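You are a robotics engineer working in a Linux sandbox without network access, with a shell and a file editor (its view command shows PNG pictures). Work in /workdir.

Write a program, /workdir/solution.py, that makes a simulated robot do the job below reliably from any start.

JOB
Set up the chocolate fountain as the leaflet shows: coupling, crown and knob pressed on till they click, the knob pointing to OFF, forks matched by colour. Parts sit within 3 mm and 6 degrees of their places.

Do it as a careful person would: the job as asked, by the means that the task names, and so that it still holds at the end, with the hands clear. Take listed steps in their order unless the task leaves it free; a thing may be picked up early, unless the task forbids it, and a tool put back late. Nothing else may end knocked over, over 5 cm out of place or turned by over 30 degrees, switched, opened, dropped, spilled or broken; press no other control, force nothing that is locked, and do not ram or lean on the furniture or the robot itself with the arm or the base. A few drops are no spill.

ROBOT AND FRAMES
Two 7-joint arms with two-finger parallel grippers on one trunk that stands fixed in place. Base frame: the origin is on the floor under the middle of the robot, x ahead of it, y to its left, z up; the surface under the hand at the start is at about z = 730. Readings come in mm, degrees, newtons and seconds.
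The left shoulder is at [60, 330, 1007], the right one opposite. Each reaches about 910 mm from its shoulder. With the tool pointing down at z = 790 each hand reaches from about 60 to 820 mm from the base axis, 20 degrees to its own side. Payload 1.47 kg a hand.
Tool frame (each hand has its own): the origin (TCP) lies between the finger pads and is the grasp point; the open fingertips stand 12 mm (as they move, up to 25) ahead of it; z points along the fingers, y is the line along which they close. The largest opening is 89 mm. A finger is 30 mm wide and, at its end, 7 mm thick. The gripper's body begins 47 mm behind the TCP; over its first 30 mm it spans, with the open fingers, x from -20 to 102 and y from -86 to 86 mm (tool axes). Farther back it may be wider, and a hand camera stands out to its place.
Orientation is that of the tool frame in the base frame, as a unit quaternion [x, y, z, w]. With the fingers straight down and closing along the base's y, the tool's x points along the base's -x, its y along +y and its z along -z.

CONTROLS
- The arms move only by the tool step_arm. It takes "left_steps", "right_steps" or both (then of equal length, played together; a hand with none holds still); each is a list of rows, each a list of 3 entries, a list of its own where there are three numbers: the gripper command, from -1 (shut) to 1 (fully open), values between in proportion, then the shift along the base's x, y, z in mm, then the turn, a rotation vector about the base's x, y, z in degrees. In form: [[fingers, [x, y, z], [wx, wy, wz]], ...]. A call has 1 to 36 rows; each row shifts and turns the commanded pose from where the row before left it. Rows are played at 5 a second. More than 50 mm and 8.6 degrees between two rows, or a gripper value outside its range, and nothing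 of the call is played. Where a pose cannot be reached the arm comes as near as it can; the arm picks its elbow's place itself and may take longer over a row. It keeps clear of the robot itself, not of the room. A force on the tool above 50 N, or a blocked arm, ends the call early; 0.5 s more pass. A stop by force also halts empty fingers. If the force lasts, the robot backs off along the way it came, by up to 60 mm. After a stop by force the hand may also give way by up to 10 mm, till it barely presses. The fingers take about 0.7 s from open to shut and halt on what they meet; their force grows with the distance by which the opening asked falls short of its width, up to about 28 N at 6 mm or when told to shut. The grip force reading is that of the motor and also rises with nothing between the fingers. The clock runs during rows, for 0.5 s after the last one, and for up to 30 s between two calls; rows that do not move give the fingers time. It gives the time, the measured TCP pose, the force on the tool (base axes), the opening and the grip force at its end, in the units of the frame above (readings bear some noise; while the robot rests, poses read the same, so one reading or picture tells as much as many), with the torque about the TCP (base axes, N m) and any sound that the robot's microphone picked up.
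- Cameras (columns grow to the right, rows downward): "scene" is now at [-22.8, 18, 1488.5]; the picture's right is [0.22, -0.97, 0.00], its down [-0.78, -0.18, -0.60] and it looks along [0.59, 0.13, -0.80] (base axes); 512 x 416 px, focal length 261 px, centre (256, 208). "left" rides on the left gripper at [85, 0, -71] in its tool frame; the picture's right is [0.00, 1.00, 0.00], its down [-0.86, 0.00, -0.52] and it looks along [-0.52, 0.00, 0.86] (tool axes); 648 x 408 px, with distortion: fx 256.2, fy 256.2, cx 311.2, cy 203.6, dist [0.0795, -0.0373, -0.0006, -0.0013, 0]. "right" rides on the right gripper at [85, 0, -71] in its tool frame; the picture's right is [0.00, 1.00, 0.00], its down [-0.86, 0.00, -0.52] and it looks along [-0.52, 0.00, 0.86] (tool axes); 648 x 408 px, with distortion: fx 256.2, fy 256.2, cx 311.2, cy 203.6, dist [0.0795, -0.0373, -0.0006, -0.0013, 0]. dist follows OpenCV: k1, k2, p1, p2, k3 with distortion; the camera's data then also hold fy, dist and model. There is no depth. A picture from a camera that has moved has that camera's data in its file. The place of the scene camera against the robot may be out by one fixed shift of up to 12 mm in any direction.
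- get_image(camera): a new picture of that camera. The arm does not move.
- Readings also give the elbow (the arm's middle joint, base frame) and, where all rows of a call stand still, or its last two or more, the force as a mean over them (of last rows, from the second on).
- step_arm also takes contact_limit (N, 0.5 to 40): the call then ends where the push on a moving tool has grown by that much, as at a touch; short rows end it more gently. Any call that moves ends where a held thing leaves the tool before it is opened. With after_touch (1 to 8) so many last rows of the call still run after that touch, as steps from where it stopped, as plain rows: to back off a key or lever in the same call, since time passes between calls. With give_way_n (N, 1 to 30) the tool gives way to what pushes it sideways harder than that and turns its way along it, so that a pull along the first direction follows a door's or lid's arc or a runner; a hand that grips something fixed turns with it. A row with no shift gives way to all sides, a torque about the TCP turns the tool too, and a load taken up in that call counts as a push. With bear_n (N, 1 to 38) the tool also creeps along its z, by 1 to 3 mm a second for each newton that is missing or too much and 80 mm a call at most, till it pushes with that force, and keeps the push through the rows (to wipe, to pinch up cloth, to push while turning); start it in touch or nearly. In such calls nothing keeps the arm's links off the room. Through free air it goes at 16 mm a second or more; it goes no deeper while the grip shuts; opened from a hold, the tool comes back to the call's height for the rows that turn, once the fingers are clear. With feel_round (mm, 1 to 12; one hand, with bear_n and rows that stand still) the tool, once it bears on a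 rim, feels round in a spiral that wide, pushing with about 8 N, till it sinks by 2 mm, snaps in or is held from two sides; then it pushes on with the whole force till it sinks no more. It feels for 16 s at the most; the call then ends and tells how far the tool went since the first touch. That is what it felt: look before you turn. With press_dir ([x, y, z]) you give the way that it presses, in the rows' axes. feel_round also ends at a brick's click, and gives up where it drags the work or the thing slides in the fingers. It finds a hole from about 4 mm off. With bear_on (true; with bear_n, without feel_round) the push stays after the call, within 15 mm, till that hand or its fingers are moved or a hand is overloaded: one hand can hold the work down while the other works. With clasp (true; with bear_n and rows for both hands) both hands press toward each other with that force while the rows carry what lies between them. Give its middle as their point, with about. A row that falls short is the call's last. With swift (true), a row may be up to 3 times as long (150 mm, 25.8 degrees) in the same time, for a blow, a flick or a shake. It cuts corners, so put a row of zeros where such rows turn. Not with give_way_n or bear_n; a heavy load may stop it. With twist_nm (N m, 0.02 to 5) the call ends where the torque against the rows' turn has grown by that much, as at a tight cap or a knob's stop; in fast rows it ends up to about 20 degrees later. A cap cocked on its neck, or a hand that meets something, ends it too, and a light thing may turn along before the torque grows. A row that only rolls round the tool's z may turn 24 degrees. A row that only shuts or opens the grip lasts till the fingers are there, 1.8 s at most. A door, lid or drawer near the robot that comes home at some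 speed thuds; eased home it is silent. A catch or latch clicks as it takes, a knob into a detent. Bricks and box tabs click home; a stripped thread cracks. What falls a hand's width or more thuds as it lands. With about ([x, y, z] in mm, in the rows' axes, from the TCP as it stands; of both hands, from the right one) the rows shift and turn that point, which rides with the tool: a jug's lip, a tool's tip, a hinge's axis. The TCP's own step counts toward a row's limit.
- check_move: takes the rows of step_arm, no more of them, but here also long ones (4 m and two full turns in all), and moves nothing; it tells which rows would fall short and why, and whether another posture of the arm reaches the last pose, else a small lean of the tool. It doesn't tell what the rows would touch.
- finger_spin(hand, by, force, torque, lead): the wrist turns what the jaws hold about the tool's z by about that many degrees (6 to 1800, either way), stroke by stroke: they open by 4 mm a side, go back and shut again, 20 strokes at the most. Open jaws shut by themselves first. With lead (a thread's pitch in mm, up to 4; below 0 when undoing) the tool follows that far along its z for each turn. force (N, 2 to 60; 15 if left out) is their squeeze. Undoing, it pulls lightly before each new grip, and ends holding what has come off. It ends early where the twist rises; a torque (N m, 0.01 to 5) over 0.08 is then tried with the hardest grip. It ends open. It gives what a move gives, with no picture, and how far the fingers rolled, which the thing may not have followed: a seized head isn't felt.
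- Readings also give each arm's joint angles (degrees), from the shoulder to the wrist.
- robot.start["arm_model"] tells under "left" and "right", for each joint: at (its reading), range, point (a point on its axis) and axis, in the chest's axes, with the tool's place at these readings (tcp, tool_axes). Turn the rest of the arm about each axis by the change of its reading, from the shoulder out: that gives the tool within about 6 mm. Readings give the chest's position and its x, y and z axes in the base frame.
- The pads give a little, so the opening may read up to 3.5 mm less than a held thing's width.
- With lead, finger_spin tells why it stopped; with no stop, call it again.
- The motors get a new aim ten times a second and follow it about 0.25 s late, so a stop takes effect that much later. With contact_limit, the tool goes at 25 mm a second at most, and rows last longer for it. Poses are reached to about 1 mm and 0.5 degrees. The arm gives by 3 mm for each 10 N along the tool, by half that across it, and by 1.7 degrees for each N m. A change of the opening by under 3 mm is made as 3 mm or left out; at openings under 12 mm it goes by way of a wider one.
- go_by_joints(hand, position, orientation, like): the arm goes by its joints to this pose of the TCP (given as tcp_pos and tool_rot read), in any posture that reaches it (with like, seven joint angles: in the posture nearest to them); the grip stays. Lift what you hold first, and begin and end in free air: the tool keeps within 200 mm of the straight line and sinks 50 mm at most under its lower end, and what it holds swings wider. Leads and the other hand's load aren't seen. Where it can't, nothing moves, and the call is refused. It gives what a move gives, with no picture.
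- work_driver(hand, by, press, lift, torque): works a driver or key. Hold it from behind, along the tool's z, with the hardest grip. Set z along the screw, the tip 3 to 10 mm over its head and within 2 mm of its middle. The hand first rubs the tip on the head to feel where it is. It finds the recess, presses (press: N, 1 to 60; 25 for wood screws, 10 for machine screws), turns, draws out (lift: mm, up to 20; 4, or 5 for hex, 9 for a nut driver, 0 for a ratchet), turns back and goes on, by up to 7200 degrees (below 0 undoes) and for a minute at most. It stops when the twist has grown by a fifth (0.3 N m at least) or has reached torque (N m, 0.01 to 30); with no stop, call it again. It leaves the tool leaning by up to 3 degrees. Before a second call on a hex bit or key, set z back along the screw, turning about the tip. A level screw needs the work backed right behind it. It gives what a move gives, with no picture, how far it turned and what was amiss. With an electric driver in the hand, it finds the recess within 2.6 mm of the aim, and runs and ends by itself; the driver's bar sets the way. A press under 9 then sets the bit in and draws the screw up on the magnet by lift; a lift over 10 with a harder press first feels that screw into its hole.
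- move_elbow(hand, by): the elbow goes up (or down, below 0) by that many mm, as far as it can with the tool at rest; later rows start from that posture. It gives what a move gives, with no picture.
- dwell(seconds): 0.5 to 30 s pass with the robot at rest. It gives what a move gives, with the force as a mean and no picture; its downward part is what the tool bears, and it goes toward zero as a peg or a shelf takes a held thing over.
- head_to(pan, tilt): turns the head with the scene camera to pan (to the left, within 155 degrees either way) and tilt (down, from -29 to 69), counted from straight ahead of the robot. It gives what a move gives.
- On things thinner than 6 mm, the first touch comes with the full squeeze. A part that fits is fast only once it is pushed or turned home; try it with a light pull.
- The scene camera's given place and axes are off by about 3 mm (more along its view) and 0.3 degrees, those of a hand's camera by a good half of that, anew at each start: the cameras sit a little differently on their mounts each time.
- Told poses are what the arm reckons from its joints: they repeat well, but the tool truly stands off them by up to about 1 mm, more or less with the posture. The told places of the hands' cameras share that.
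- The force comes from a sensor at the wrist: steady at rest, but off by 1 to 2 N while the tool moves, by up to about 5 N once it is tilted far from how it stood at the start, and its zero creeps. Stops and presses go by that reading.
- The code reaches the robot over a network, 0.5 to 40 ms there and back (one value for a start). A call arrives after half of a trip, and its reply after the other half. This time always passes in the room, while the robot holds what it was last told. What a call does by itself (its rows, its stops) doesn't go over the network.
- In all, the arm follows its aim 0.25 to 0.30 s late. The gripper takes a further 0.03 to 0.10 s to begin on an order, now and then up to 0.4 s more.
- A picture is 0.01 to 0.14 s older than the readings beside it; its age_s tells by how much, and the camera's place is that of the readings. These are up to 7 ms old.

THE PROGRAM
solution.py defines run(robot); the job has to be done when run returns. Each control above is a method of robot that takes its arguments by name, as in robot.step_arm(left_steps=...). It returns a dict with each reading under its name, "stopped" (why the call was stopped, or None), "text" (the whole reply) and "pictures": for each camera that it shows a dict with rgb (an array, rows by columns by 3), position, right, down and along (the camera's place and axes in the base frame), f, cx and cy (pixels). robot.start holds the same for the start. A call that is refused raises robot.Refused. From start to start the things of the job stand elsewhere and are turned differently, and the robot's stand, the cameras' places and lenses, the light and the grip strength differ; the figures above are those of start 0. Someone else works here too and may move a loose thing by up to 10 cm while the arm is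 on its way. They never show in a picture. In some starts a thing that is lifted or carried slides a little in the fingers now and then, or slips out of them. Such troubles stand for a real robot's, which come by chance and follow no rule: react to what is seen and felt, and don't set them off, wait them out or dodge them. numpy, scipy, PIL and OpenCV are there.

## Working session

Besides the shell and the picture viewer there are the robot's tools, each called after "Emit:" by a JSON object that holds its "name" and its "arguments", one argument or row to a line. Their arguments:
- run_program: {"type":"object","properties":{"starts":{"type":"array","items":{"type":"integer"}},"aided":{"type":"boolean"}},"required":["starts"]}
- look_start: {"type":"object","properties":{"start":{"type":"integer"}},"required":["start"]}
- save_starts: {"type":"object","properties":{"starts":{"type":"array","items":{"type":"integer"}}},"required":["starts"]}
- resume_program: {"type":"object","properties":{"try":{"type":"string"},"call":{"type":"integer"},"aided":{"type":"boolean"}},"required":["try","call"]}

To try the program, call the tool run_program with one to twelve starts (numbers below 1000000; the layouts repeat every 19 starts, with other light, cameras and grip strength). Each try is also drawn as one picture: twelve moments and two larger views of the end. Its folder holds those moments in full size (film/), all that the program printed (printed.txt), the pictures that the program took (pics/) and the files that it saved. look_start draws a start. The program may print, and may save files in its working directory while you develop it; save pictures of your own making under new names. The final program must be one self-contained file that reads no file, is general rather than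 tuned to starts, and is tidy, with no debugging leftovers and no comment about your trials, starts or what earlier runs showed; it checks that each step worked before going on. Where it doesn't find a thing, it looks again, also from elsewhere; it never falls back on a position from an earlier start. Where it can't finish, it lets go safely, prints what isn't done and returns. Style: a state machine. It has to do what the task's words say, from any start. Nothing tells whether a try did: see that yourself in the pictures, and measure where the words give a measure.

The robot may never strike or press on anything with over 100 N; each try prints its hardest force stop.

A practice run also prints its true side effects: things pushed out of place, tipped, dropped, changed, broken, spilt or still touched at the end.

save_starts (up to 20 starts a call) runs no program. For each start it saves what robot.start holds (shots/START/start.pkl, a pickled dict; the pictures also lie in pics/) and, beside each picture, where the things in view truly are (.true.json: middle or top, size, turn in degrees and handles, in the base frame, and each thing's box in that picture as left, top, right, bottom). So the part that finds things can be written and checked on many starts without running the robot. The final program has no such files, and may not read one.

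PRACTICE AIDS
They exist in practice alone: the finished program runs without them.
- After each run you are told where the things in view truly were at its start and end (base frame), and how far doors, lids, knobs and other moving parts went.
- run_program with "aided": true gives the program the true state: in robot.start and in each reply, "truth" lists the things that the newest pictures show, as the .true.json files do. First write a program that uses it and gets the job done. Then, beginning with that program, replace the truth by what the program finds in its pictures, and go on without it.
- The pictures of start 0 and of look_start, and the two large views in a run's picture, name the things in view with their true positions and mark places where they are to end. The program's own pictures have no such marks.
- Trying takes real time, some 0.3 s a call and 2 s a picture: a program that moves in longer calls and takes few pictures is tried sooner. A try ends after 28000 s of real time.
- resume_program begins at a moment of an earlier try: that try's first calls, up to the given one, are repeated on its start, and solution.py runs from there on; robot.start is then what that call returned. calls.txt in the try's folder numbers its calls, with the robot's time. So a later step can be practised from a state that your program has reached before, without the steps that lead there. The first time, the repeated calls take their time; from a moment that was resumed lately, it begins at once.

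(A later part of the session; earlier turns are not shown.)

```bash
cd /workdir; ls; ls src dev tmp runs; wc -l src/*.py
```

```text
dev
pics
runs
shots
solution.py
src
start0
tmp
dev:
cals.pkl
chroma.py
core.py
fix0.pkl
fix1.pkl
fix10.pkl
fix11.pkl
fix12.pkl
fix13.pkl
fix14.pkl
fix15.pkl
fix16.pkl
fix17.pkl
fix18.pkl
fix2.pkl
fix3.pkl
fix4.pkl
fix5.pkl
fix6.pkl
fix7.pkl
fix8.pkl
fix9.pkl
mbase.json
mbase.py
mbase2.json
mbase2.py
meas.py
mfing.py
mfing2.py
o1.txt
o2.txt
opt.py
rz.py
side.py
side2.py
tcal.py
tfind.py
tparts.py
tri.py
ttable.py
v1.py

runs:
002_start0
003_start19
004_start19
005_start19
006_start0
006_start1
006_start10
006_start11
006_start2
006_start3
006_start4
006_start5
006_start6
006_start7
006_start8
006_start9
007_start12
007_start13
007_start14
007_start15
007_start16
007_start17
007_start18

src:
a_shapes.py
b_vision.py
c_table.py

tmp:
a.png
b.png
lib0.py
lib1.py
mont.py
pc.py
pm.py
  330 src/a_shapes.py
  423 src/b_vision.py
   95 src/c_table.py
  848 total
```

```bash
cd /workdir; cat src/a_shapes.py
```

```text
"""Sets up the chocolate fountain as its leaflet shows.

The hand cameras find each part by fitting its known shape to the edges in the pictures.
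A state machine takes the parts in the leaflet's order through the states
FIND, PICK, CARRY, SEAT, PRESS and CHECK, and goes back to FIND when a step has failed.
Lengths are in mm, angles in degrees, forces in N.
"""
from dataclasses import dataclass, field
from functools import cached_property

import cv2
import numpy as np
from scipy.spatial.transform import Rotation

UP = np.array([0.0, 0.0, 1.0])
TABLE = 730.0
BOARD_HEIGHT = 10.0


# ---------------------------------------------------------------- poses

def unit(v):
    v = np.asarray(v, float)
    return v / (np.linalg.norm(v, axis=-1, keepdims=True) + 1e-12)


def turn(axis, degrees):
    return Rotation.from_rotvec(unit(axis) * degrees, degrees=True).as_matrix()


def yaw(degrees):
    return turn(UP, degrees)


def pitch(degrees):
    return turn([0, 1, 0], degrees)


def angle_between(a, b):
    return np.degrees(np.arccos(np.clip(unit(a) @ unit(b), -1, 1)))


def turn_onto(a, b):
    """The shortest turn that takes direction a to direction b."""
    axis = np.cross(unit(a), unit(b))
    return turn(axis if np.linalg.norm(axis) > 1e-9 else [0, 1, 0], angle_between(a, b))


def heading(v):
    return np.degrees(np.arctan2(v[1], v[0]))


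def wrap(degrees):
    return (degrees + 180) % 360 - 180


class Pose:
    """A place p and axes R. Calling it takes points from its own frame to the outer one."""

    def __init__(self, p=(0, 0, 0), R=None):
        self.p = np.array(p, float)
        self.R = np.eye(3) if R is None else R

    def __call__(self, points):
        return np.asarray(points, float) @ self.R.T + self.p

    def __matmul__(self, other):
        return Pose(self(other.p), self.R @ other.R)

    def local(self, points):
        return (np.asarray(points, float) - self.p) @ self.R

    def inverse(self):
        return Pose(-self.p @ self.R, self.R.T)

    def shifted(self, by):
        return Pose(self.p + by, self.R)

    def turned(self, R, about):
        return Pose(about + R @ (self.p - about), R @ self.R)

    @property
    def axis(self):
        return self.R[:, 2]

    @property
    def tilt(self):
        return angle_between(self.axis, UP)


# ---------------------------------------------------------------- shapes

class Shape:
    """What fitting and planning ask of a solid, all in the solid's own frame."""

    middle = np.zeros(3)
    reach = 0.0

    def distance(self, points):
        """Signed distance from each point to the surface."""
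        raise NotImplementedError

    def edges(self, eye):
        """Points, tangents and weights of the edges that face the eye."""
        raise NotImplementedError

    def hides(self, points, eye):
        """For each point, whether the solid stands between it and the eye."""
        ray = unit(eye - points)
        nearest = ((self.middle - points) * ray).sum(1)
        miss = np.linalg.norm(points + nearest[:, None] * ray - self.middle, axis=1)
        near = np.flatnonzero((miss < self.reach) & (nearest > -self.reach))
        hidden = np.zeros(len(points), bool)
        travelled = np.maximum(nearest[near] - self.reach, 1.2)
        for _ in range(30):
            if not len(near):
                break
            gap = self.distance(points[near] + travelled[:, None] * ray[near])
            hidden[near[gap < -0.3]] = True
            travelled = travelled + np.maximum(gap, 1.2)
            going = (gap >= -0.3) & (travelled < nearest[near] + self.reach)
            near, travelled = near[going], travelled[going]
        return hidden


class Lathe(Shape):
    """A solid of revolution about z, given by its (radius, height) section, anticlockwise."""

    CELL, MARGIN = 0.25, 12.0

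    def __init__(self, *section):
        self.section = np.array(section, float)
        self.radius, self.height = self.section.max(0)
        self.middle = UP * self.height / 2
        self.reach = np.hypot(self.radius, self.height / 2)
        self.sides = np.roll(self.section, -1, 0) - self.section
        self.normals = unit(self.sides[:, ::-1] * [1, -1])

    @cached_property
    def distances(self):
        width = int((self.radius + self.MARGIN) / self.CELL)
        solid = np.zeros((int((self.height + 2 * self.MARGIN) / self.CELL), 2 * width), np.uint8)
        for side in (1, -1):
            corners = (self.section * [side, 1] + [0, self.MARGIN]) / self.CELL + [width, 0]
            cv2.fillPoly(solid, [np.round(corners).astype(np.int32)], 1)
        outside, inside = (cv2.distanceTransform(m, cv2.DIST_L2, 5) for m in (1 - solid, solid))
        return (outside - np.maximum(inside - 1, 0))[:, width:] * self.CELL

    def distance(self, points):
        rows, columns = self.distances.shape
        r = np.hypot(points[..., 0], points[..., 1]) / self.CELL
        z = (points[..., 2] + self.MARGIN) / self.CELL
        i, j = np.clip(z, 0, rows - 1), np.minimum(r, columns - 1)
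        beyond = np.hypot(z - i, r - j) * self.CELL
        return self.distances[(i + 0.5).astype(int), (j + 0.5).astype(int)] + beyond

    @cached_property
    def rims(self):
        """Points on the circular edges, their tangents and the normals of the faces at either side."""
        rows = []
        for k, (r, z) in enumerate(self.section):
            if r > 0:
                count = int(np.clip(2.2 * r, 12, 64))
                a = (np.arange(count) + k / 3) * 2 * np.pi / count
                out = np.c_[np.cos(a), np.sin(a), 0 * a]
                faces = [n[0] * out + n[1] * UP for n in self.normals[[k - 1, k]]]
                rows.append([r * out + z * UP, np.cross(UP, out), *faces])
        return [np.vstack(column) for column in zip(*rows)]

    def edges(self, eye):
        points, tangents, before, after = self.rims
        front = [(face * (eye - points)).sum(1) > 0 for face in (before, after)]
        crease = np.clip(1.5 * (1 - (before * after).sum(1)), 0, 1) / 2
        weights = np.where(front[0] != front[1], 1.0, front[0] * crease)
        parts = [(points, tangents, weights)]
        bearing, away = np.arctan2(eye[1], eye[0]), np.hypot(eye[0], eye[1]) + 1e-9
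        for (r, z), side, (outward, upward) in zip(self.section, self.sides, self.normals):
            cosine = (r - upward * (eye[2] - z) / max(outward, 1e-9)) / away
            if outward > 0.1 and abs(cosine) < 1:
                for a in bearing + np.arccos(cosine) * np.array([1, -1]):
                    out = np.array([np.cos(a), np.sin(a), 0])
                    start, run = r * out + z * UP, side[0] * out + side[1] * UP
                    across = np.linalg.norm(np.cross(run, unit(eye - start)))
                    parts.append(line(start, start + run, int(across / 2.5)))
        return joined(parts)

    @cached_property
    def skin(self):
        """Evenly spread surface points and their normals."""
        area = np.cumsum(np.linalg.norm(self.sides, axis=1) * (self.section + self.sides / 2)[:, 0])
        share = np.interp((np.arange(400) + 0.5) / 400, np.r_[0, area / area[-1]], np.arange(len(area) + 1))
        k = share.astype(int)
        r, z = (self.section[k] + (share - k)[:, None] * self.sides[k]).T
        a = 2.39996 * np.arange(len(k))
        out = np.c_[np.cos(a), np.sin(a), 0 * a]
        return r[:, None] * out + z[:, None] * UP, self.normals[k, :1] * out + self.normals[k, 1:] * UP

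    @cached_property
    def lying_tilts(self):
        """The tilts at which the solid can lie on its side: along the long sides of its hull."""
        hull = cv2.convexHull(self.section.astype(np.float32))[:, 0]
        sides = np.roll(hull, -1, 0) - hull
        return [90 - np.degrees(np.arctan2(dr, dz)) for dr, dz in sides if dz > 0.3 * self.height]

    def lowest(self, R):
        """The point that is lowest when the solid is turned by R."""
        points = np.outer(self.section[:, 0], -unit(R[2] * [1, 1, 0])) + np.outer(self.section[:, 1], UP)
        return points[(points @ R[2]).argmin()]

    def resting(self, middle, R, level):
        """The pose with its middle over the given one and its lowest point at the level."""
        return Pose([*(middle - R @ self.middle)[:2], level - R[2] @ self.lowest(R)], R)


class Block(Shape):
    """A box between two corners; only its top shows edges, short of the rounded corners."""

    def __init__(self, low, high):
        self.low, self.high = np.array(low, float), np.array(high, float)
        self.middle, self.half = (self.low + self.high) / 2, (self.high - self.low) / 2
        self.reach = np.linalg.norm(self.half)

    def distance(self, points):
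        over = np.abs(points - self.middle) - self.half
        return np.linalg.norm(np.maximum(over, 0), axis=-1) + np.minimum(over.max(-1), 0)

    def edges(self, eye):
        parts = []
        for k in (0, 1):
            along = np.eye(3)[1 - k] * max(self.half[1 - k] - 15, 5)
            for out in np.eye(3)[k] * [[1], [-1]]:
                top = self.middle + (out + UP) * self.half
                level = top - 2 * UP * self.half if out @ (eye - top) > 0 else top
                parts.append(line(level - along, level + along, int(self.half[1 - k] / 4)))
        return joined(parts)


class Group(Shape):
    """Several solids, each at its own place."""

    def __init__(self, *members):
        self.members = [(shape, np.array(place, float)) for shape, place in members]
        self.middle = self.members[0][0].middle + self.members[0][1]
        self.reach = max(np.linalg.norm(s.middle + p - self.middle) + s.reach for s, p in self.members)

    def distance(self, points):
        return np.min([shape.distance(points - place) for shape, place in self.members], axis=0)

    def edges(self, eye):
        found = [(shape.edges(eye - place), place) for shape, place in self.members]
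        return joined([(points + place, *rest) for (points, *rest), place in found])

    def hides(self, points, eye):
        return np.any([shape.hides(points - place, eye - place) for shape, place in self.members], axis=0)


def line(start, end, count):
    start, end = np.array(start, float), np.array(end, float)
    points = start + (np.arange(count)[:, None] + 0.5) / max(count, 1) * (end - start)
    return points, np.tile(unit(end - start), (count, 1)), np.ones(count)


def joined(parts):
    points, tangents, weights = (np.concatenate(column) for column in zip(*parts))
    return points[weights > 0.1], tangents[weights > 0.1], weights[weights > 0.1]


# ---------------------------------------------------------------- the things of the job

def tier(rim, collar):
    knee = (rim + collar) / 2 + 1
    return Lathe((collar - 4, 15), (knee, 9), (rim - 2, 0), (rim, 0), (rim, 2.5), (knee, 13), (collar, 18),
                 (collar, 26), (collar - 4, 26))


CUP = Lathe((0, 0), (23, 0), (27.5, 37), (24.8, 37), (24, 28), (0, 28))
FORK = Lathe((0, 0), (1.5, 0), (1.5, 73), (3, 73), (6, 80), (6, 117), (4, 121), (0, 121))
TUBE = Lathe((4.5, 20), (8, 20), (8, 62), (9.5, 62), (9.5, 72), (8, 72), (4.5, 67))
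TUBES = [(12, 130), (50, 96), (50, -96), (12, -130)]
WELLS = [(-61.5, 113), (-61.5, -113)]
STEM = (-93, 0)

# The base's frame stands on the table under the drive shaft: x to the back, y to the left.
BASE = Group((Block((-115, -150, 0), (70, 150, 20)), (0, 0, 0)),
             (Lathe((0, 20), (52, 20), (52, 66), (41, 66), (38.5, 63.5), (38.5, 60), (3.7, 60), (3.7, 72), (0, 72)),
              (0, 0, 0)),
             (Lathe((0, 20), (3, 20), (3, 31), (0, 31)), (*STEM, 0)),
             *[(Lathe((0, 19), (24.6, 19), (24.6, 20), (0, 20)), (*well, 0)) for well in WELLS],
             *[(TUBE, (*tube, 0)) for tube in TUBES])
TIER_BOARD = Group((Block((-155, -130, 0), (155, 130, BOARD_HEIGHT)), (0, 0, 0)))
FORK_BOARD = Group((Block((-155, -125, 0), (155, 125, BOARD_HEIGHT)), (0, 0, 0)),
                   (Block((-15, -112, 0), (15, 112, 40)), (130, 0, BOARD_HEIGHT)))


@dataclass(eq=False)
class Part:
    name: str
    shape: Lathe
    colour: str
    band: tuple                  # where it is gripped: lowest and highest level, and the width there
    seat: tuple                  # its origin when assembled, in the base's frame
    travel: float                # how far it slides down onto its seat
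    clicks: bool = False
    pose: Pose = None
    placed: bool = False


def parts_of_leaflet():
    """The parts in the order in which the leaflet puts them on."""
    return [
        Part("knob", Lathe((0, 0), (14.4, 0), (14.4, 18), (0, 18)), "white", (0, 18, 28.8), (*STEM, 21), 10, True),
        Part("coupling", Lathe((0, 12), (4.2, 12), (4.2, 2), (6.3, 0), (10.5, 0), (10.5, 14), (3.6, 14), (3.6, 28),
                               (0, 28)), "black", (0, 14, 21), (0, 0, 60), 12, True),
        Part("basin", Lathe((12, 0), (38, 0), (38, 6), (78, 27), (78, 39), (75, 39), (74, 29), (37, 9), (37, 4.5),
                            (29, 4.5), (29, 19), (26, 17), (26, 4.5), (12, 4.5)), "steel", (7, 19, 58), (0, 0, 60), 28),
        Part("auger", Lathe((0, 0), (11, 0), (11, 100), (5, 100), (5, 106), (2.7, 112), (0, 112)), "white",
             (60, 100, 22), (0, 0, 74), 14),
        Part("tower", Lathe((14.5, 0), (25, 0), (25, 47), (22, 47), (22, 76), (19, 76), (19, 105), (16, 105),
                            (16, 125), (12.5, 125), (12.5, 2)), "steel", (105, 125, 32), (0, 0, 64.5), 122),
        Part("large tier", tier(58, 26.5), "steel", (18, 26, 53), (0, 0, 96), 94),
        Part("middle tier", tier(48, 23.5), "steel", (18, 26, 47), (0, 0, 125), 65),
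        Part("small tier", tier(38, 20.5), "steel", (18, 26, 41), (0, 0, 154), 36),
        Part("crown", Lathe((18.5, 0), (20, 0), (20, 9), (22.4, 9), (22.4, 18), (15, 18), (12, 15), (12, 9),
                            (16.5, 9), (16.5, 2)), "steel", (9, 18, 44.8), (0, 0, 180.5), 9, True),
        Part("raspberries", CUP, "any", (14, 37, 54), (*WELLS[0], 12), 8),
        Part("marshmallows", CUP, "any", (14, 37, 54), (*WELLS[1], 12), 8),
        *[Part(f"{colour} fork", FORK, colour, (82, 117, 12), None, 52) for colour in ("green", "blue", "yellow", "red")],
    ]
```

```bash
cd /workdir; cat src/b_vision.py
```

```text
# ---------------------------------------------------------------- pictures

def fingertip(opening):
    """How far the fingertips stand ahead of the TCP; the fingers swing on 55 mm links."""
    return np.sqrt(55 ** 2 - (opening / 2 - 9) ** 2) - 30


def corners(x, y, z):
    return np.array(np.meshgrid(x, y, z), float).reshape(3, -1).T


@dataclass
class Calibration:
    """A hand camera's offset from its told place (camera axes) and how warm it shows wood."""
    shift: np.ndarray = field(default_factory=lambda: np.zeros(3))
    warmth: float = 0.6


class Picture:
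    """A hand camera's picture, freed of lens distortion."""

    BINS = 8

    def __init__(self, data, tool, opening, calibration):
        self.tool, self.opening, self.calibration = tool, opening, calibration
        self.focal = np.array([data["f"], data.get("fy", data["f"])])
        self.centre = np.array([data["cx"], data["cy"]])
        axes = np.array([data["right"], data["down"], data["along"]], float).T
        self.camera = Pose(data["position"] + axes @ calibration.shift, axes)
        self.eye = self.camera.p
        lens = np.array([[self.focal[0], 0, self.centre[0]], [0, self.focal[1], self.centre[1]], [0, 0, 1]])
        self.size = np.array(data["rgb"].shape[1::-1])
        u, v = cv2.initUndistortRectifyMap(lens, np.array(data.get("dist", [0] * 5), float), None, lens,
                                           tuple(self.size), cv2.CV_32FC1)
        self.valid = (u > 2) & (v > 2) & (u < self.size[0] - 3) & (v < self.size[1] - 16)
        sharp = cv2.remap(data["rgb"], u, v, cv2.INTER_CUBIC, borderMode=cv2.BORDER_REPLICATE)
        self.rgb = cv2.GaussianBlur(sharp.astype(np.float32), (0, 0), 0.6)

    def project(self, points):
        q = self.camera.local(points)
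        return q[..., :2] / np.maximum(q[..., 2:], 1) * self.focal + self.centre

    def ray(self, pixels):
        flat = (np.asarray(pixels, float) - self.centre) / self.focal
        return unit(np.concatenate([flat, np.ones_like(flat[..., :1])], -1) @ self.camera.R.T)

    def on_level(self, pixels, height):
        ray = self.ray(pixels)
        return self.eye + ray * (height - self.eye[2]) / np.minimum(ray[..., 2:], -1e-3)

    def at(self, layer, pixels):
        u, v = (np.clip(pixels[..., k] + 0.5, 0, self.size[k] - 1).astype(int) for k in (0, 1))
        return layer[v, u]

    @cached_property
    def fingers(self):
        """The pixels that the camera's own fingers cover."""
        mask = np.zeros(self.valid.shape, np.uint8)
        gap, tip = self.opening / 2, fingertip(self.opening)
        solids = [corners([-15, 16], [gap, gap + 7.5], [tip - 42, tip - 1]),
                  corners([-10, 9], [gap + 2, gap + 13], [tip - 45, tip - 7]),
                  np.vstack([corners([-16, 18], [gap + 4, gap + 14], [tip - 55, tip - 41]),
                             corners([-16, 16], [0.7 * gap + 5, 0.6 * gap + 48], [tip - 75, tip - 74])])]
        for solid in solids:
            for side in (1, -1):
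                hull = cv2.convexHull(self.project(self.tool(solid * [1, side, 1])).astype(np.int32))
                cv2.fillConvexPoly(mask, hull, 1)
        return cv2.dilate(mask, np.ones((3, 3))) > 0

    def shows(self, points, others=()):
        """For each point, whether it is in the picture and behind neither a finger nor another thing."""
        pixels = self.project(points)
        between = np.abs(self.tool.local(points)[..., 1]) < self.opening / 2 - 0.5
        seen = self.at(self.valid, pixels) & (between | ~self.at(self.fingers, pixels))
        for shape, pose in others:
            seen[seen] = ~shape.hides(pose.local(points[seen]), pose.local(self.eye))
        return seen

    @cached_property
    def chroma(self):
        """Warmth (red against blue) and greenness (green against the other two) of each pixel."""
        r, g, b = np.log(cv2.GaussianBlur(self.rgb, (0, 0), 0.7) + 4).transpose(2, 0, 1)
        return r - b, g - (r + b) / 2

    @cached_property
    def colours(self):
        """For each colour, how well each pixel matches it, from 0 to 1."""
        warm, green = self.chroma
        warm = warm - (self.calibration.warmth - 0.55)
        wood = ramp(warm, 0.22, 0.40) * ramp(green, -0.25, -0.12) * ramp(green, 0.36, 0.24)
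        light = self.rgb.mean(2) + 4
        light = light / np.percentile(light[wood > 0.5], 70) if (wood > 0.5).sum() > 500 else light / 110
        plain = (1 - wood) * ramp(np.abs(green), 0.3, 0.15) * ramp(warm, -0.5, -0.3)
        red = ramp(green, -0.2, -0.35) * ramp(warm, 0.2, 0.4)
        return dict(wood=wood, light=light, steel=plain, white=plain * ramp(light, 0.5, 0.9),
                    black=np.maximum(plain * ramp(light, 0.8, 0.45), ramp(light, 0.3, 0.15)),
                    red=red, blue=ramp(warm, -0.55, -0.8), any=1 - wood,
                    yellow=ramp(green, 0.25, 0.4) * ramp(warm, 0.6, 0.9),
                    green=ramp(green, 0.25, 0.4) * ramp(warm, 0.4, 0.1))

    @cached_property
    def edge_layers(self):
        """For each of BINS directions, how clear an edge across it lies within a pixel or so."""
        level = cv2.GaussianBlur(self.rgb.mean(2), (0, 0), 1.5) + 20
        du, dv = (cv2.Sobel(self.rgb, -1, *order, scale=1 / 8) / level[..., None] for order in ((1, 0), (0, 1)))
        a, b = (du * du - dv * dv).mean(2), 2 * (du * dv).mean(2)
        energy = np.hypot(a, b) + 1e-9
        layers = []
        for angle in np.arange(self.BINS) * 2 * np.pi / self.BINS:
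            aligned = np.maximum((a * np.cos(angle) + b * np.sin(angle)) / energy, 0) ** 2
            layer = (aligned * clarity(np.sqrt(energy))).astype(np.float32)
            layers.append(cv2.dilate(layer, cv2.getStructuringElement(cv2.MORPH_CROSS, (3, 3))))
        return np.dstack(layers)

    def nearest_edges(self, pixels, normals, span):
        """Offset along each normal to the likeliest edge within span pixels, and its clarity."""
        steps = np.arange(-span - 1, span + 1.1, 0.5)
        along = normals[:, ::-1] * [1, -1]
        grid = (pixels[:, None, None] + steps[:, None] * normals[:, None, None]
                + np.array([-1, 0, 1])[:, None, None] * along[:, None, None]).astype(np.float32)
        flat = grid.reshape(-1, len(steps), 2)
        strip = cv2.remap(self.rgb, flat[..., 0], flat[..., 1], cv2.INTER_LINEAR, borderMode=cv2.BORDER_REPLICATE)
        strip = strip.reshape(len(pixels), 3, len(steps), 3).mean(1)
        slope = np.sqrt(((strip[:, 2:] - strip[:, :-2]) ** 2).mean(2))
        before, here, after = slope[:, :-2], slope[:, 1:-1], slope[:, 2:]
        clear = clarity(here / (strip[:, 2:-2].mean(2) + 20)) * ((here > before) & (here >= after))
        offsets = steps[2:-2] + 0.25 * (before - after) / np.minimum(before - 2 * here + after, -1e-6)
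        best = (clear * np.sqrt(here) * np.exp(-(steps[2:-2] / span) ** 2)).argmax(1)
        rows = np.arange(len(pixels))
        return np.clip(offsets[rows, best], -span, span), clear[rows, best]

    def outline(self, shape, pose, others=()):
        """The visible edge points of a posed shape, their pixels, picture normals and weights."""
        eye = pose.local(self.eye)
        points, tangents, weights = shape.edges(eye)
        seen = self.shows(pose(points), others)
        seen[seen] = ~shape.hides(points[seen], eye)
        points, tangents = pose(points[seen]), tangents[seen] @ pose.R.T
        pixels = self.project(points)
        normals = unit(self.project(points + 0.1 * tangents) - pixels)[:, ::-1] * [1, -1]
        return points, pixels, normals, weights[seen]


def ramp(x, zero, one):
    return np.clip((x - zero) / (one - zero), 0, 1)


def clarity(contrast):
    return contrast ** 2 / (contrast ** 2 + 0.045 ** 2)


def calibrate(pictures):
    """Finds where a camera truly sits from the outline of its open fingers, and its colour cast."""
    gap = pictures[0].opening / 2 + 0.5
    rims = [([11, gap, 11.1], [-11, gap, 11.1], 10), ([-14.9, gap, 7], [-14.9, gap, -20], 14),
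            ([16, gap + 3.5, 10], [16, gap + 6.5, 10], 4), ([16, gap + 6.9, 10], [16, gap + 6.9, -2], 8)]
    points, tangents, _ = joined([line(np.multiply(a, [1, side, 1]), np.multiply(b, [1, side, 1]), count)
                                  for a, b, count in rims for side in (1, -1)])
    first = pictures[0]
    pixels = first.project(first.tool(points))
    normals = unit(first.project(first.tool(points + tangents)) - pixels)[:, ::-1] * [1, -1]
    inside = first.project(first.tool(np.outer(np.sign(points[:, 1]), [0, gap + 2, 0]) + [3, 0, 0]))
    normals *= np.sign(((pixels - inside) * normals).sum(1))[:, None]
    light = np.max([picture.rgb @ np.float32([1, 0, -0.7]) for picture in pictures], axis=0)
    slopes = [cv2.Sobel(light, -1, *order, scale=1 / 8) for order in ((1, 0), (0, 1))]
    shift = np.zeros(3)
    for spread, blur in (([6, 6, 11], 1.5), ([1, 1, 2], 0.5), ([0.2, 0.2, 0.4], 0.5)):
        shifts = shift + corners(*(np.linspace(-s, s, 17) for s in spread))
        seen = first.project(first.tool(points) - (shifts @ first.camera.R.T)[:, None]).astype(np.float32)
        rise = sum(cv2.remap(cv2.GaussianBlur(slope, (0, 0), blur), seen[..., 0], seen[..., 1], cv2.INTER_CUBIC)
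                   * normals[:, k] for k, slope in enumerate(slopes))
        shift = shifts[np.sqrt(np.maximum(rise, 0)).mean(1).argmax()]
    warm, green = np.concatenate([np.array(picture.chroma)[:, picture.valid] for picture in pictures], axis=1)
    return Calibration(shift, np.percentile(warm[(warm > 0.35) & (green > 0) & (green < 0.2)], 30))


# ---------------------------------------------------------------- fitting shapes to pictures

FREE = (20, 20, 20, 25, 25, 0.01)
STANDING = (20, 20, 0.5, 0.1, 0.1, 10)
COARSE, FINE = (6, 5, 4, 3, 2, 1.5, 1.5), (3, 2, 1.5, 1.5)


def fit(shape, pose, pictures, slack, spans=COARSE, others=(), axes=None, expected=None, level=None):
    """Moves a shape till its edges lie on those in the pictures.

    slack tells how far it is likely to lie from the expected pose: three shifts and three
    turns, along the given axes (its own if left out). With a level, it rests on that level.
    """
    expected = expected or pose
    axes = np.kron(np.eye(2), expected.R if axes is None else axes)
    stiffness = axes @ np.diag(np.r_[slack[:3], np.radians(slack[3:])] ** -2.0) @ axes.T
    for span in spans:
        pivot = pose(shape.middle)
        rows, gaps, trust = [], [], []
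        for picture in pictures:
            points, pixels, normals, weights = picture.outline(shape, pose, others)
            if len(points) < 8:
                continue
            offsets, clear = picture.nearest_edges(pixels, normals, span)
            gain = np.stack([((picture.project(points + 0.1 * step) - pixels) * normals).sum(1) * 10
                             for step in np.eye(3)], axis=1)
            rows.append(np.hstack([gain, np.cross(points - pivot, gain)]))
            gaps.append(offsets)
            trust.append(weights * clear * min(1.0, 60 / weights.sum()))
        if not rows:
            break
        if level is not None:
            foot = pose(shape.lowest(pose.R))
            rows.append([np.r_[UP, np.cross(foot - pivot, UP)] / 4])
            gaps.append([(level - foot[2]) / 4])
            trust.append([30.0])
        rows, gaps, trust = np.vstack(rows), np.concatenate(gaps), np.concatenate(trust)
        back = np.r_[expected(shape.middle) - pivot, Rotation.from_matrix(expected.R @ pose.R.T).as_rotvec()]
        step = np.zeros(6)
        for scale in (span, span / 2, span / 3):
            weighted = rows.T * trust / (1 + ((gaps - rows @ step) / scale) ** 2)
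            step = np.linalg.solve(weighted @ rows + stiffness, weighted @ gaps + stiffness @ back)
        pose = pose.turned(Rotation.from_rotvec(step[3:]).as_matrix(), pivot).shifted(step[:3])
    return pose


def edge_support(shape, pose, pictures, others=()):
    """The share of a shape's visible edges that the pictures show, from 0 to 1."""
    found, total = 0.0, 6.0
    for picture in pictures:
        _, pixels, normals, weights = picture.outline(shape, pose, others)
        if len(pixels):
            offsets, clear = picture.nearest_edges(pixels, normals, 1.5)
            found += weights @ (clear * np.exp(-(offsets / 1.2) ** 2))
            total += weights.sum()
    return found / total


def colour_support(shape, pose, colour, pictures, others=()):
    """The share of a shape's visible surface that has its colour; steel mirrors the table at its sides."""
    found, total = 0.0, 1.0
    points, normals = shape.skin
    for picture in pictures:
        eye = pose.local(picture.eye)
        facing = (normals * unit(eye - points)).sum(1)
        if colour == "steel":
            facing *= normals @ pose.R[2] > 0.5
        seen = (facing > 0.2) & picture.shows(pose(points), others) & ~shape.hides(points, eye)
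        found += facing[seen] @ picture.at(picture.colours[colour], picture.project(pose(points[seen])))
        total += facing[seen].sum()
    return found / total


def surround_support(shape, pose, pictures, others=()):
    """The share of wood in a band round a shape's outline, from 0 to 1."""
    found, total = 0.0, 1.0
    for picture in pictures:
        pixels = picture.project(pose(shape.rims[0]))
        directions = unit(np.c_[np.cos(np.arange(24) * np.pi / 12), np.sin(np.arange(24) * np.pi / 12)])
        band = pixels[(pixels @ directions.T).argmax(0)] + 4 * directions
        seen = picture.at(picture.valid & ~picture.fingers, band)
        found += picture.at(picture.colours["wood"], band)[seen].sum()
        total += seen.sum()
    return found / total


def fruit_share(pose, pictures):
    """How much of what a cup holds is red."""
    points = pose(corners(np.linspace(-13, 13, 6), np.linspace(-13, 13, 6), [35]))
    red = [picture.at(picture.colours["red"], picture.project(points))[picture.shows(points)] for picture in pictures]
    return np.concatenate(red).sum() / max(sum(map(len, red)), 1)


def likeness(part, pose, pictures, others=()):
    """How much the pictures look like the part at this pose, from 0 to 1."""
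    rating = edge_support(part.shape, pose, pictures, others)
    rating *= np.sqrt(colour_support(part.shape, pose, part.colour, pictures, others))
    if part.shape is CUP and (fruit_share(pose, pictures) > 0.3) != (part.name == "raspberries"):
        rating *= 0.3
    return rating


# ---------------------------------------------------------------- searching

GRID = 3.0


def sweep(shape, R, places, picture):
    """For each place, the share of the shape's edges that the picture shows if it stands there."""
    ratings = np.zeros(len(places))
    cells = np.round(places[:, :2] / max(80, shape.reach)) @ [1000, 1]
    for cell in np.unique(cells):
        members = np.flatnonzero(cells == cell)
        pose = Pose(places[members].mean(0), R)
        points, _, normals, weights = picture.outline(shape, pose)
        every = max(len(points) // 80, 1)
        points, normals, weights = points[::every], normals[::every], weights[::every]
        bins = np.round(np.arctan2(normals[:, 1], normals[:, 0]) / np.pi * picture.BINS).astype(int) % picture.BINS
        pixels = picture.project(points + (places[members] - pose.p)[:, None])
        u, v = (np.clip(pixels[..., k] + 0.5, 0, picture.size[k] - 1).astype(int) for k in (0, 1))
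        ratings[members] = picture.edge_layers[v, u, bins] @ weights / (weights.sum() + 8)
    return ratings


def peaks(ratings, places, apart, count):
    """Indices of the best rated places that lie some way from each other."""
    ratings, best = ratings.copy(), []
    while len(best) < count and len(ratings) and ratings.max() > 0:
        best.append(ratings.argmax())
        ratings[np.linalg.norm(places - places[best[-1]], axis=1) < apart] = 0
    return best


def places_in_view(picture, step, height, area):
    low, high = area
    places = corners(np.arange(low[0], high[0], step), np.arange(low[1], high[1], step), [height])
    return places[picture.at(picture.valid & ~picture.fingers, picture.project(places))]


def find_base(pictures):
    """The base's pose, from pairs of coloured rings that lie as far apart as two of its tubes."""
    guesses = []
    for picture in pictures:
        rings = []
        for colour in ("red", "yellow", "green", "blue"):
            mask = (picture.colours[colour] > 0.5) & picture.valid & ~picture.fingers
            _, _, stats, centres = cv2.connectedComponentsWithStats(mask.astype(np.uint8))
            large = [k for k in np.argsort(-stats[:, 4])[1:5] if stats[k, 4] > 25]
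            rings += [picture.on_level(centres[k], TABLE + 68)[:2] for k in large]
        for k, a in enumerate(rings):
            for b in rings[:k]:
                for c, d in ((np.array(c), np.array(d)) for c in TUBES for d in TUBES):
                    if np.linalg.norm(c - d) > 100 and abs(np.linalg.norm(a - b) - np.linalg.norm(c - d)) < 8:
                        R = yaw(heading(a - b) - heading(c - d))
                        pose = Pose(np.r_[(a + b) / 2 - R[:2, :2] @ (c + d) / 2, TABLE], R)
                        guesses.append((sweep(BASE, R, pose.p[None], picture)[0], pose))
    poses = [fit(BASE, pose, pictures, STANDING) for _, pose in sorted(guesses, key=lambda g: -g[0])[:5]]
    return max(((edge_support(BASE, pose, pictures), pose) for pose in poses), key=lambda g: g[0], default=(0, None))


def find_board(shape, pictures, area):
    """A board's pose: its outline, with wood inside that is darker than the wood outside."""
    half = shape.members[0][0].half
    border = np.vstack([corners([-1, 1], np.linspace(-0.8, 0.8, 6), [0]), corners(np.linspace(-0.8, 0.8, 6), [-1, 1], [0])])
    outward = np.trunc(border)
    guesses = []
    for picture in pictures:
        places = places_in_view(picture, 4, TABLE, area)
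        if len(places):
            inner, outer = (picture.project(places[:, None] + border * half + outward * by + UP * BOARD_HEIGHT)
                            for by in (-7, 14))
            light, wood = picture.colours["light"], picture.colours["wood"]
            darker = (picture.at(light, outer) > 1.15 * picture.at(light, inner)) * picture.at(wood, inner)
            places = places[darker.mean(1) > 0.45]
        if len(places):
            ratings = sweep(shape, np.eye(3), places, picture)
            guesses += [Pose(places[k]) for k in peaks(ratings, places, 30, 2)]
    poses = [fit(shape, pose, pictures, STANDING) for pose in guesses]
    return sorted(((edge_support(shape, pose, pictures), pose) for pose in poses), key=lambda g: -g[0])


def plan_view(pictures, layer, places):
    """The mean of a colour layer over the pictures that show each place, and whether any does."""
    total, views = 0.0, 0.0
    for picture in pictures:
        pixels = picture.project(places)
        seen = picture.at(picture.valid & ~picture.fingers, pixels)
        total, views = total + seen * picture.at(picture.colours[layer], pixels), views + seen
    return total / np.maximum(views, 1), views > 0


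def box_sum(layer, radius):
    return cv2.boxFilter(layer.astype(np.float32), -1, (2 * int(radius / GRID) + 1,) * 2, normalize=False)


def islands(part, R, pictures, ground, vacant):
    """Those vacant places of a grid above which a patch as wide as the part has its colour."""
    shape = part.shape
    rise = shape.height - 3 if abs(R[2, 2]) > 0.7 else R[2] @ (shape.middle - shape.lowest(R))
    colour, seen = plan_view(pictures, part.colour, ground + rise * UP)
    return ground[vacant & (box_sum(colour, 0.7 * shape.radius) > 0.25 * box_sum(seen, 0.7 * shape.radius))]


def guesses_for(part, tilts, pictures, ground, vacant, count):
    """The likeliest rough poses of a part that rests with one of these tilts on a grid of places."""
    shape, guesses = part.shape, []
    for tilt in tilts:
        feet = islands(part, pitch(tilt), pictures, ground, vacant)
        for R in (yaw(a) @ pitch(tilt) for a in (range(0, 360, 15) if tilt % 180 else [0])):
            places = feet - UP * (R[2] @ shape.lowest(R)) - (R @ shape.middle) * [1, 1, 0]
            probes = shape.skin[0][shape.skin[1] @ R[2] > (0.5 if part.colour == "steel" else -0.5)] @ R.T
            share = plan_view(pictures, part.colour, places[:, None] + probes[::max(len(probes) // 12, 1)])[0].mean(1)
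            likely = np.flatnonzero(share > 0.25)
            places, total, views = places[likely], np.zeros(len(likely)), np.full(len(likely), 0.3)
            for picture in pictures:
                seen = picture.shows(places + R @ shape.middle)
                if seen.any():
                    total[seen] += sweep(shape, R, places[seen], picture)
                    views += seen
            ratings = total / views * np.sqrt(share[likely])
            guesses += [(ratings[k], Pose(places[k], R)) for k in peaks(ratings, places, 20, count)]
    middles = np.array([np.r_[pose(shape.middle), 15 * pose.axis] for _, pose in guesses])
    return [guesses[k][1] for k in peaks(np.array([rating for rating, _ in guesses]), middles, 20, count)]


def settle(part, guess, pictures, others, levels, thorough):
    """The best rated pose near a guess: flat on one of the levels, or else leaning or lying there."""
    shape, middle = part.shape, guess(part.shape.middle)
    flat = abs(guess.axis[2]) > 0.7
    R = turn_onto(guess.axis, UP * np.sign(guess.axis[2])) @ guess.R if flat else guess.R
    leans = [np.eye(3), guess.R @ R.T] if flat else [np.eye(3)]
    if thorough and flat:
        leans += [turn(yaw(a)[0], np.degrees(np.arctan(0.6 * BOARD_HEIGHT / shape.radius)) * 1.3) for a in range(0, 360, 60)]
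    elif thorough:
        across = np.cross(UP, guess.axis)
        leans += [turn(across, 25), turn(across, -25), yaw(15), yaw(-15)]
    results = []
    for level in levels:
        if flat:
            pose = fit(shape, shape.resting(middle, R, level), pictures, STANDING, others=others)
            results.append((1.06 * likeness(part, pose, pictures, others), pose))
        for lean in leans if level == min(levels) or not flat else []:
            pose = fit(shape, shape.resting(middle, lean @ R, level), pictures, FREE, others=others, level=level)
            results.append((likeness(part, pose, pictures, others), pose))
    return max(results, key=lambda result: result[0])
```

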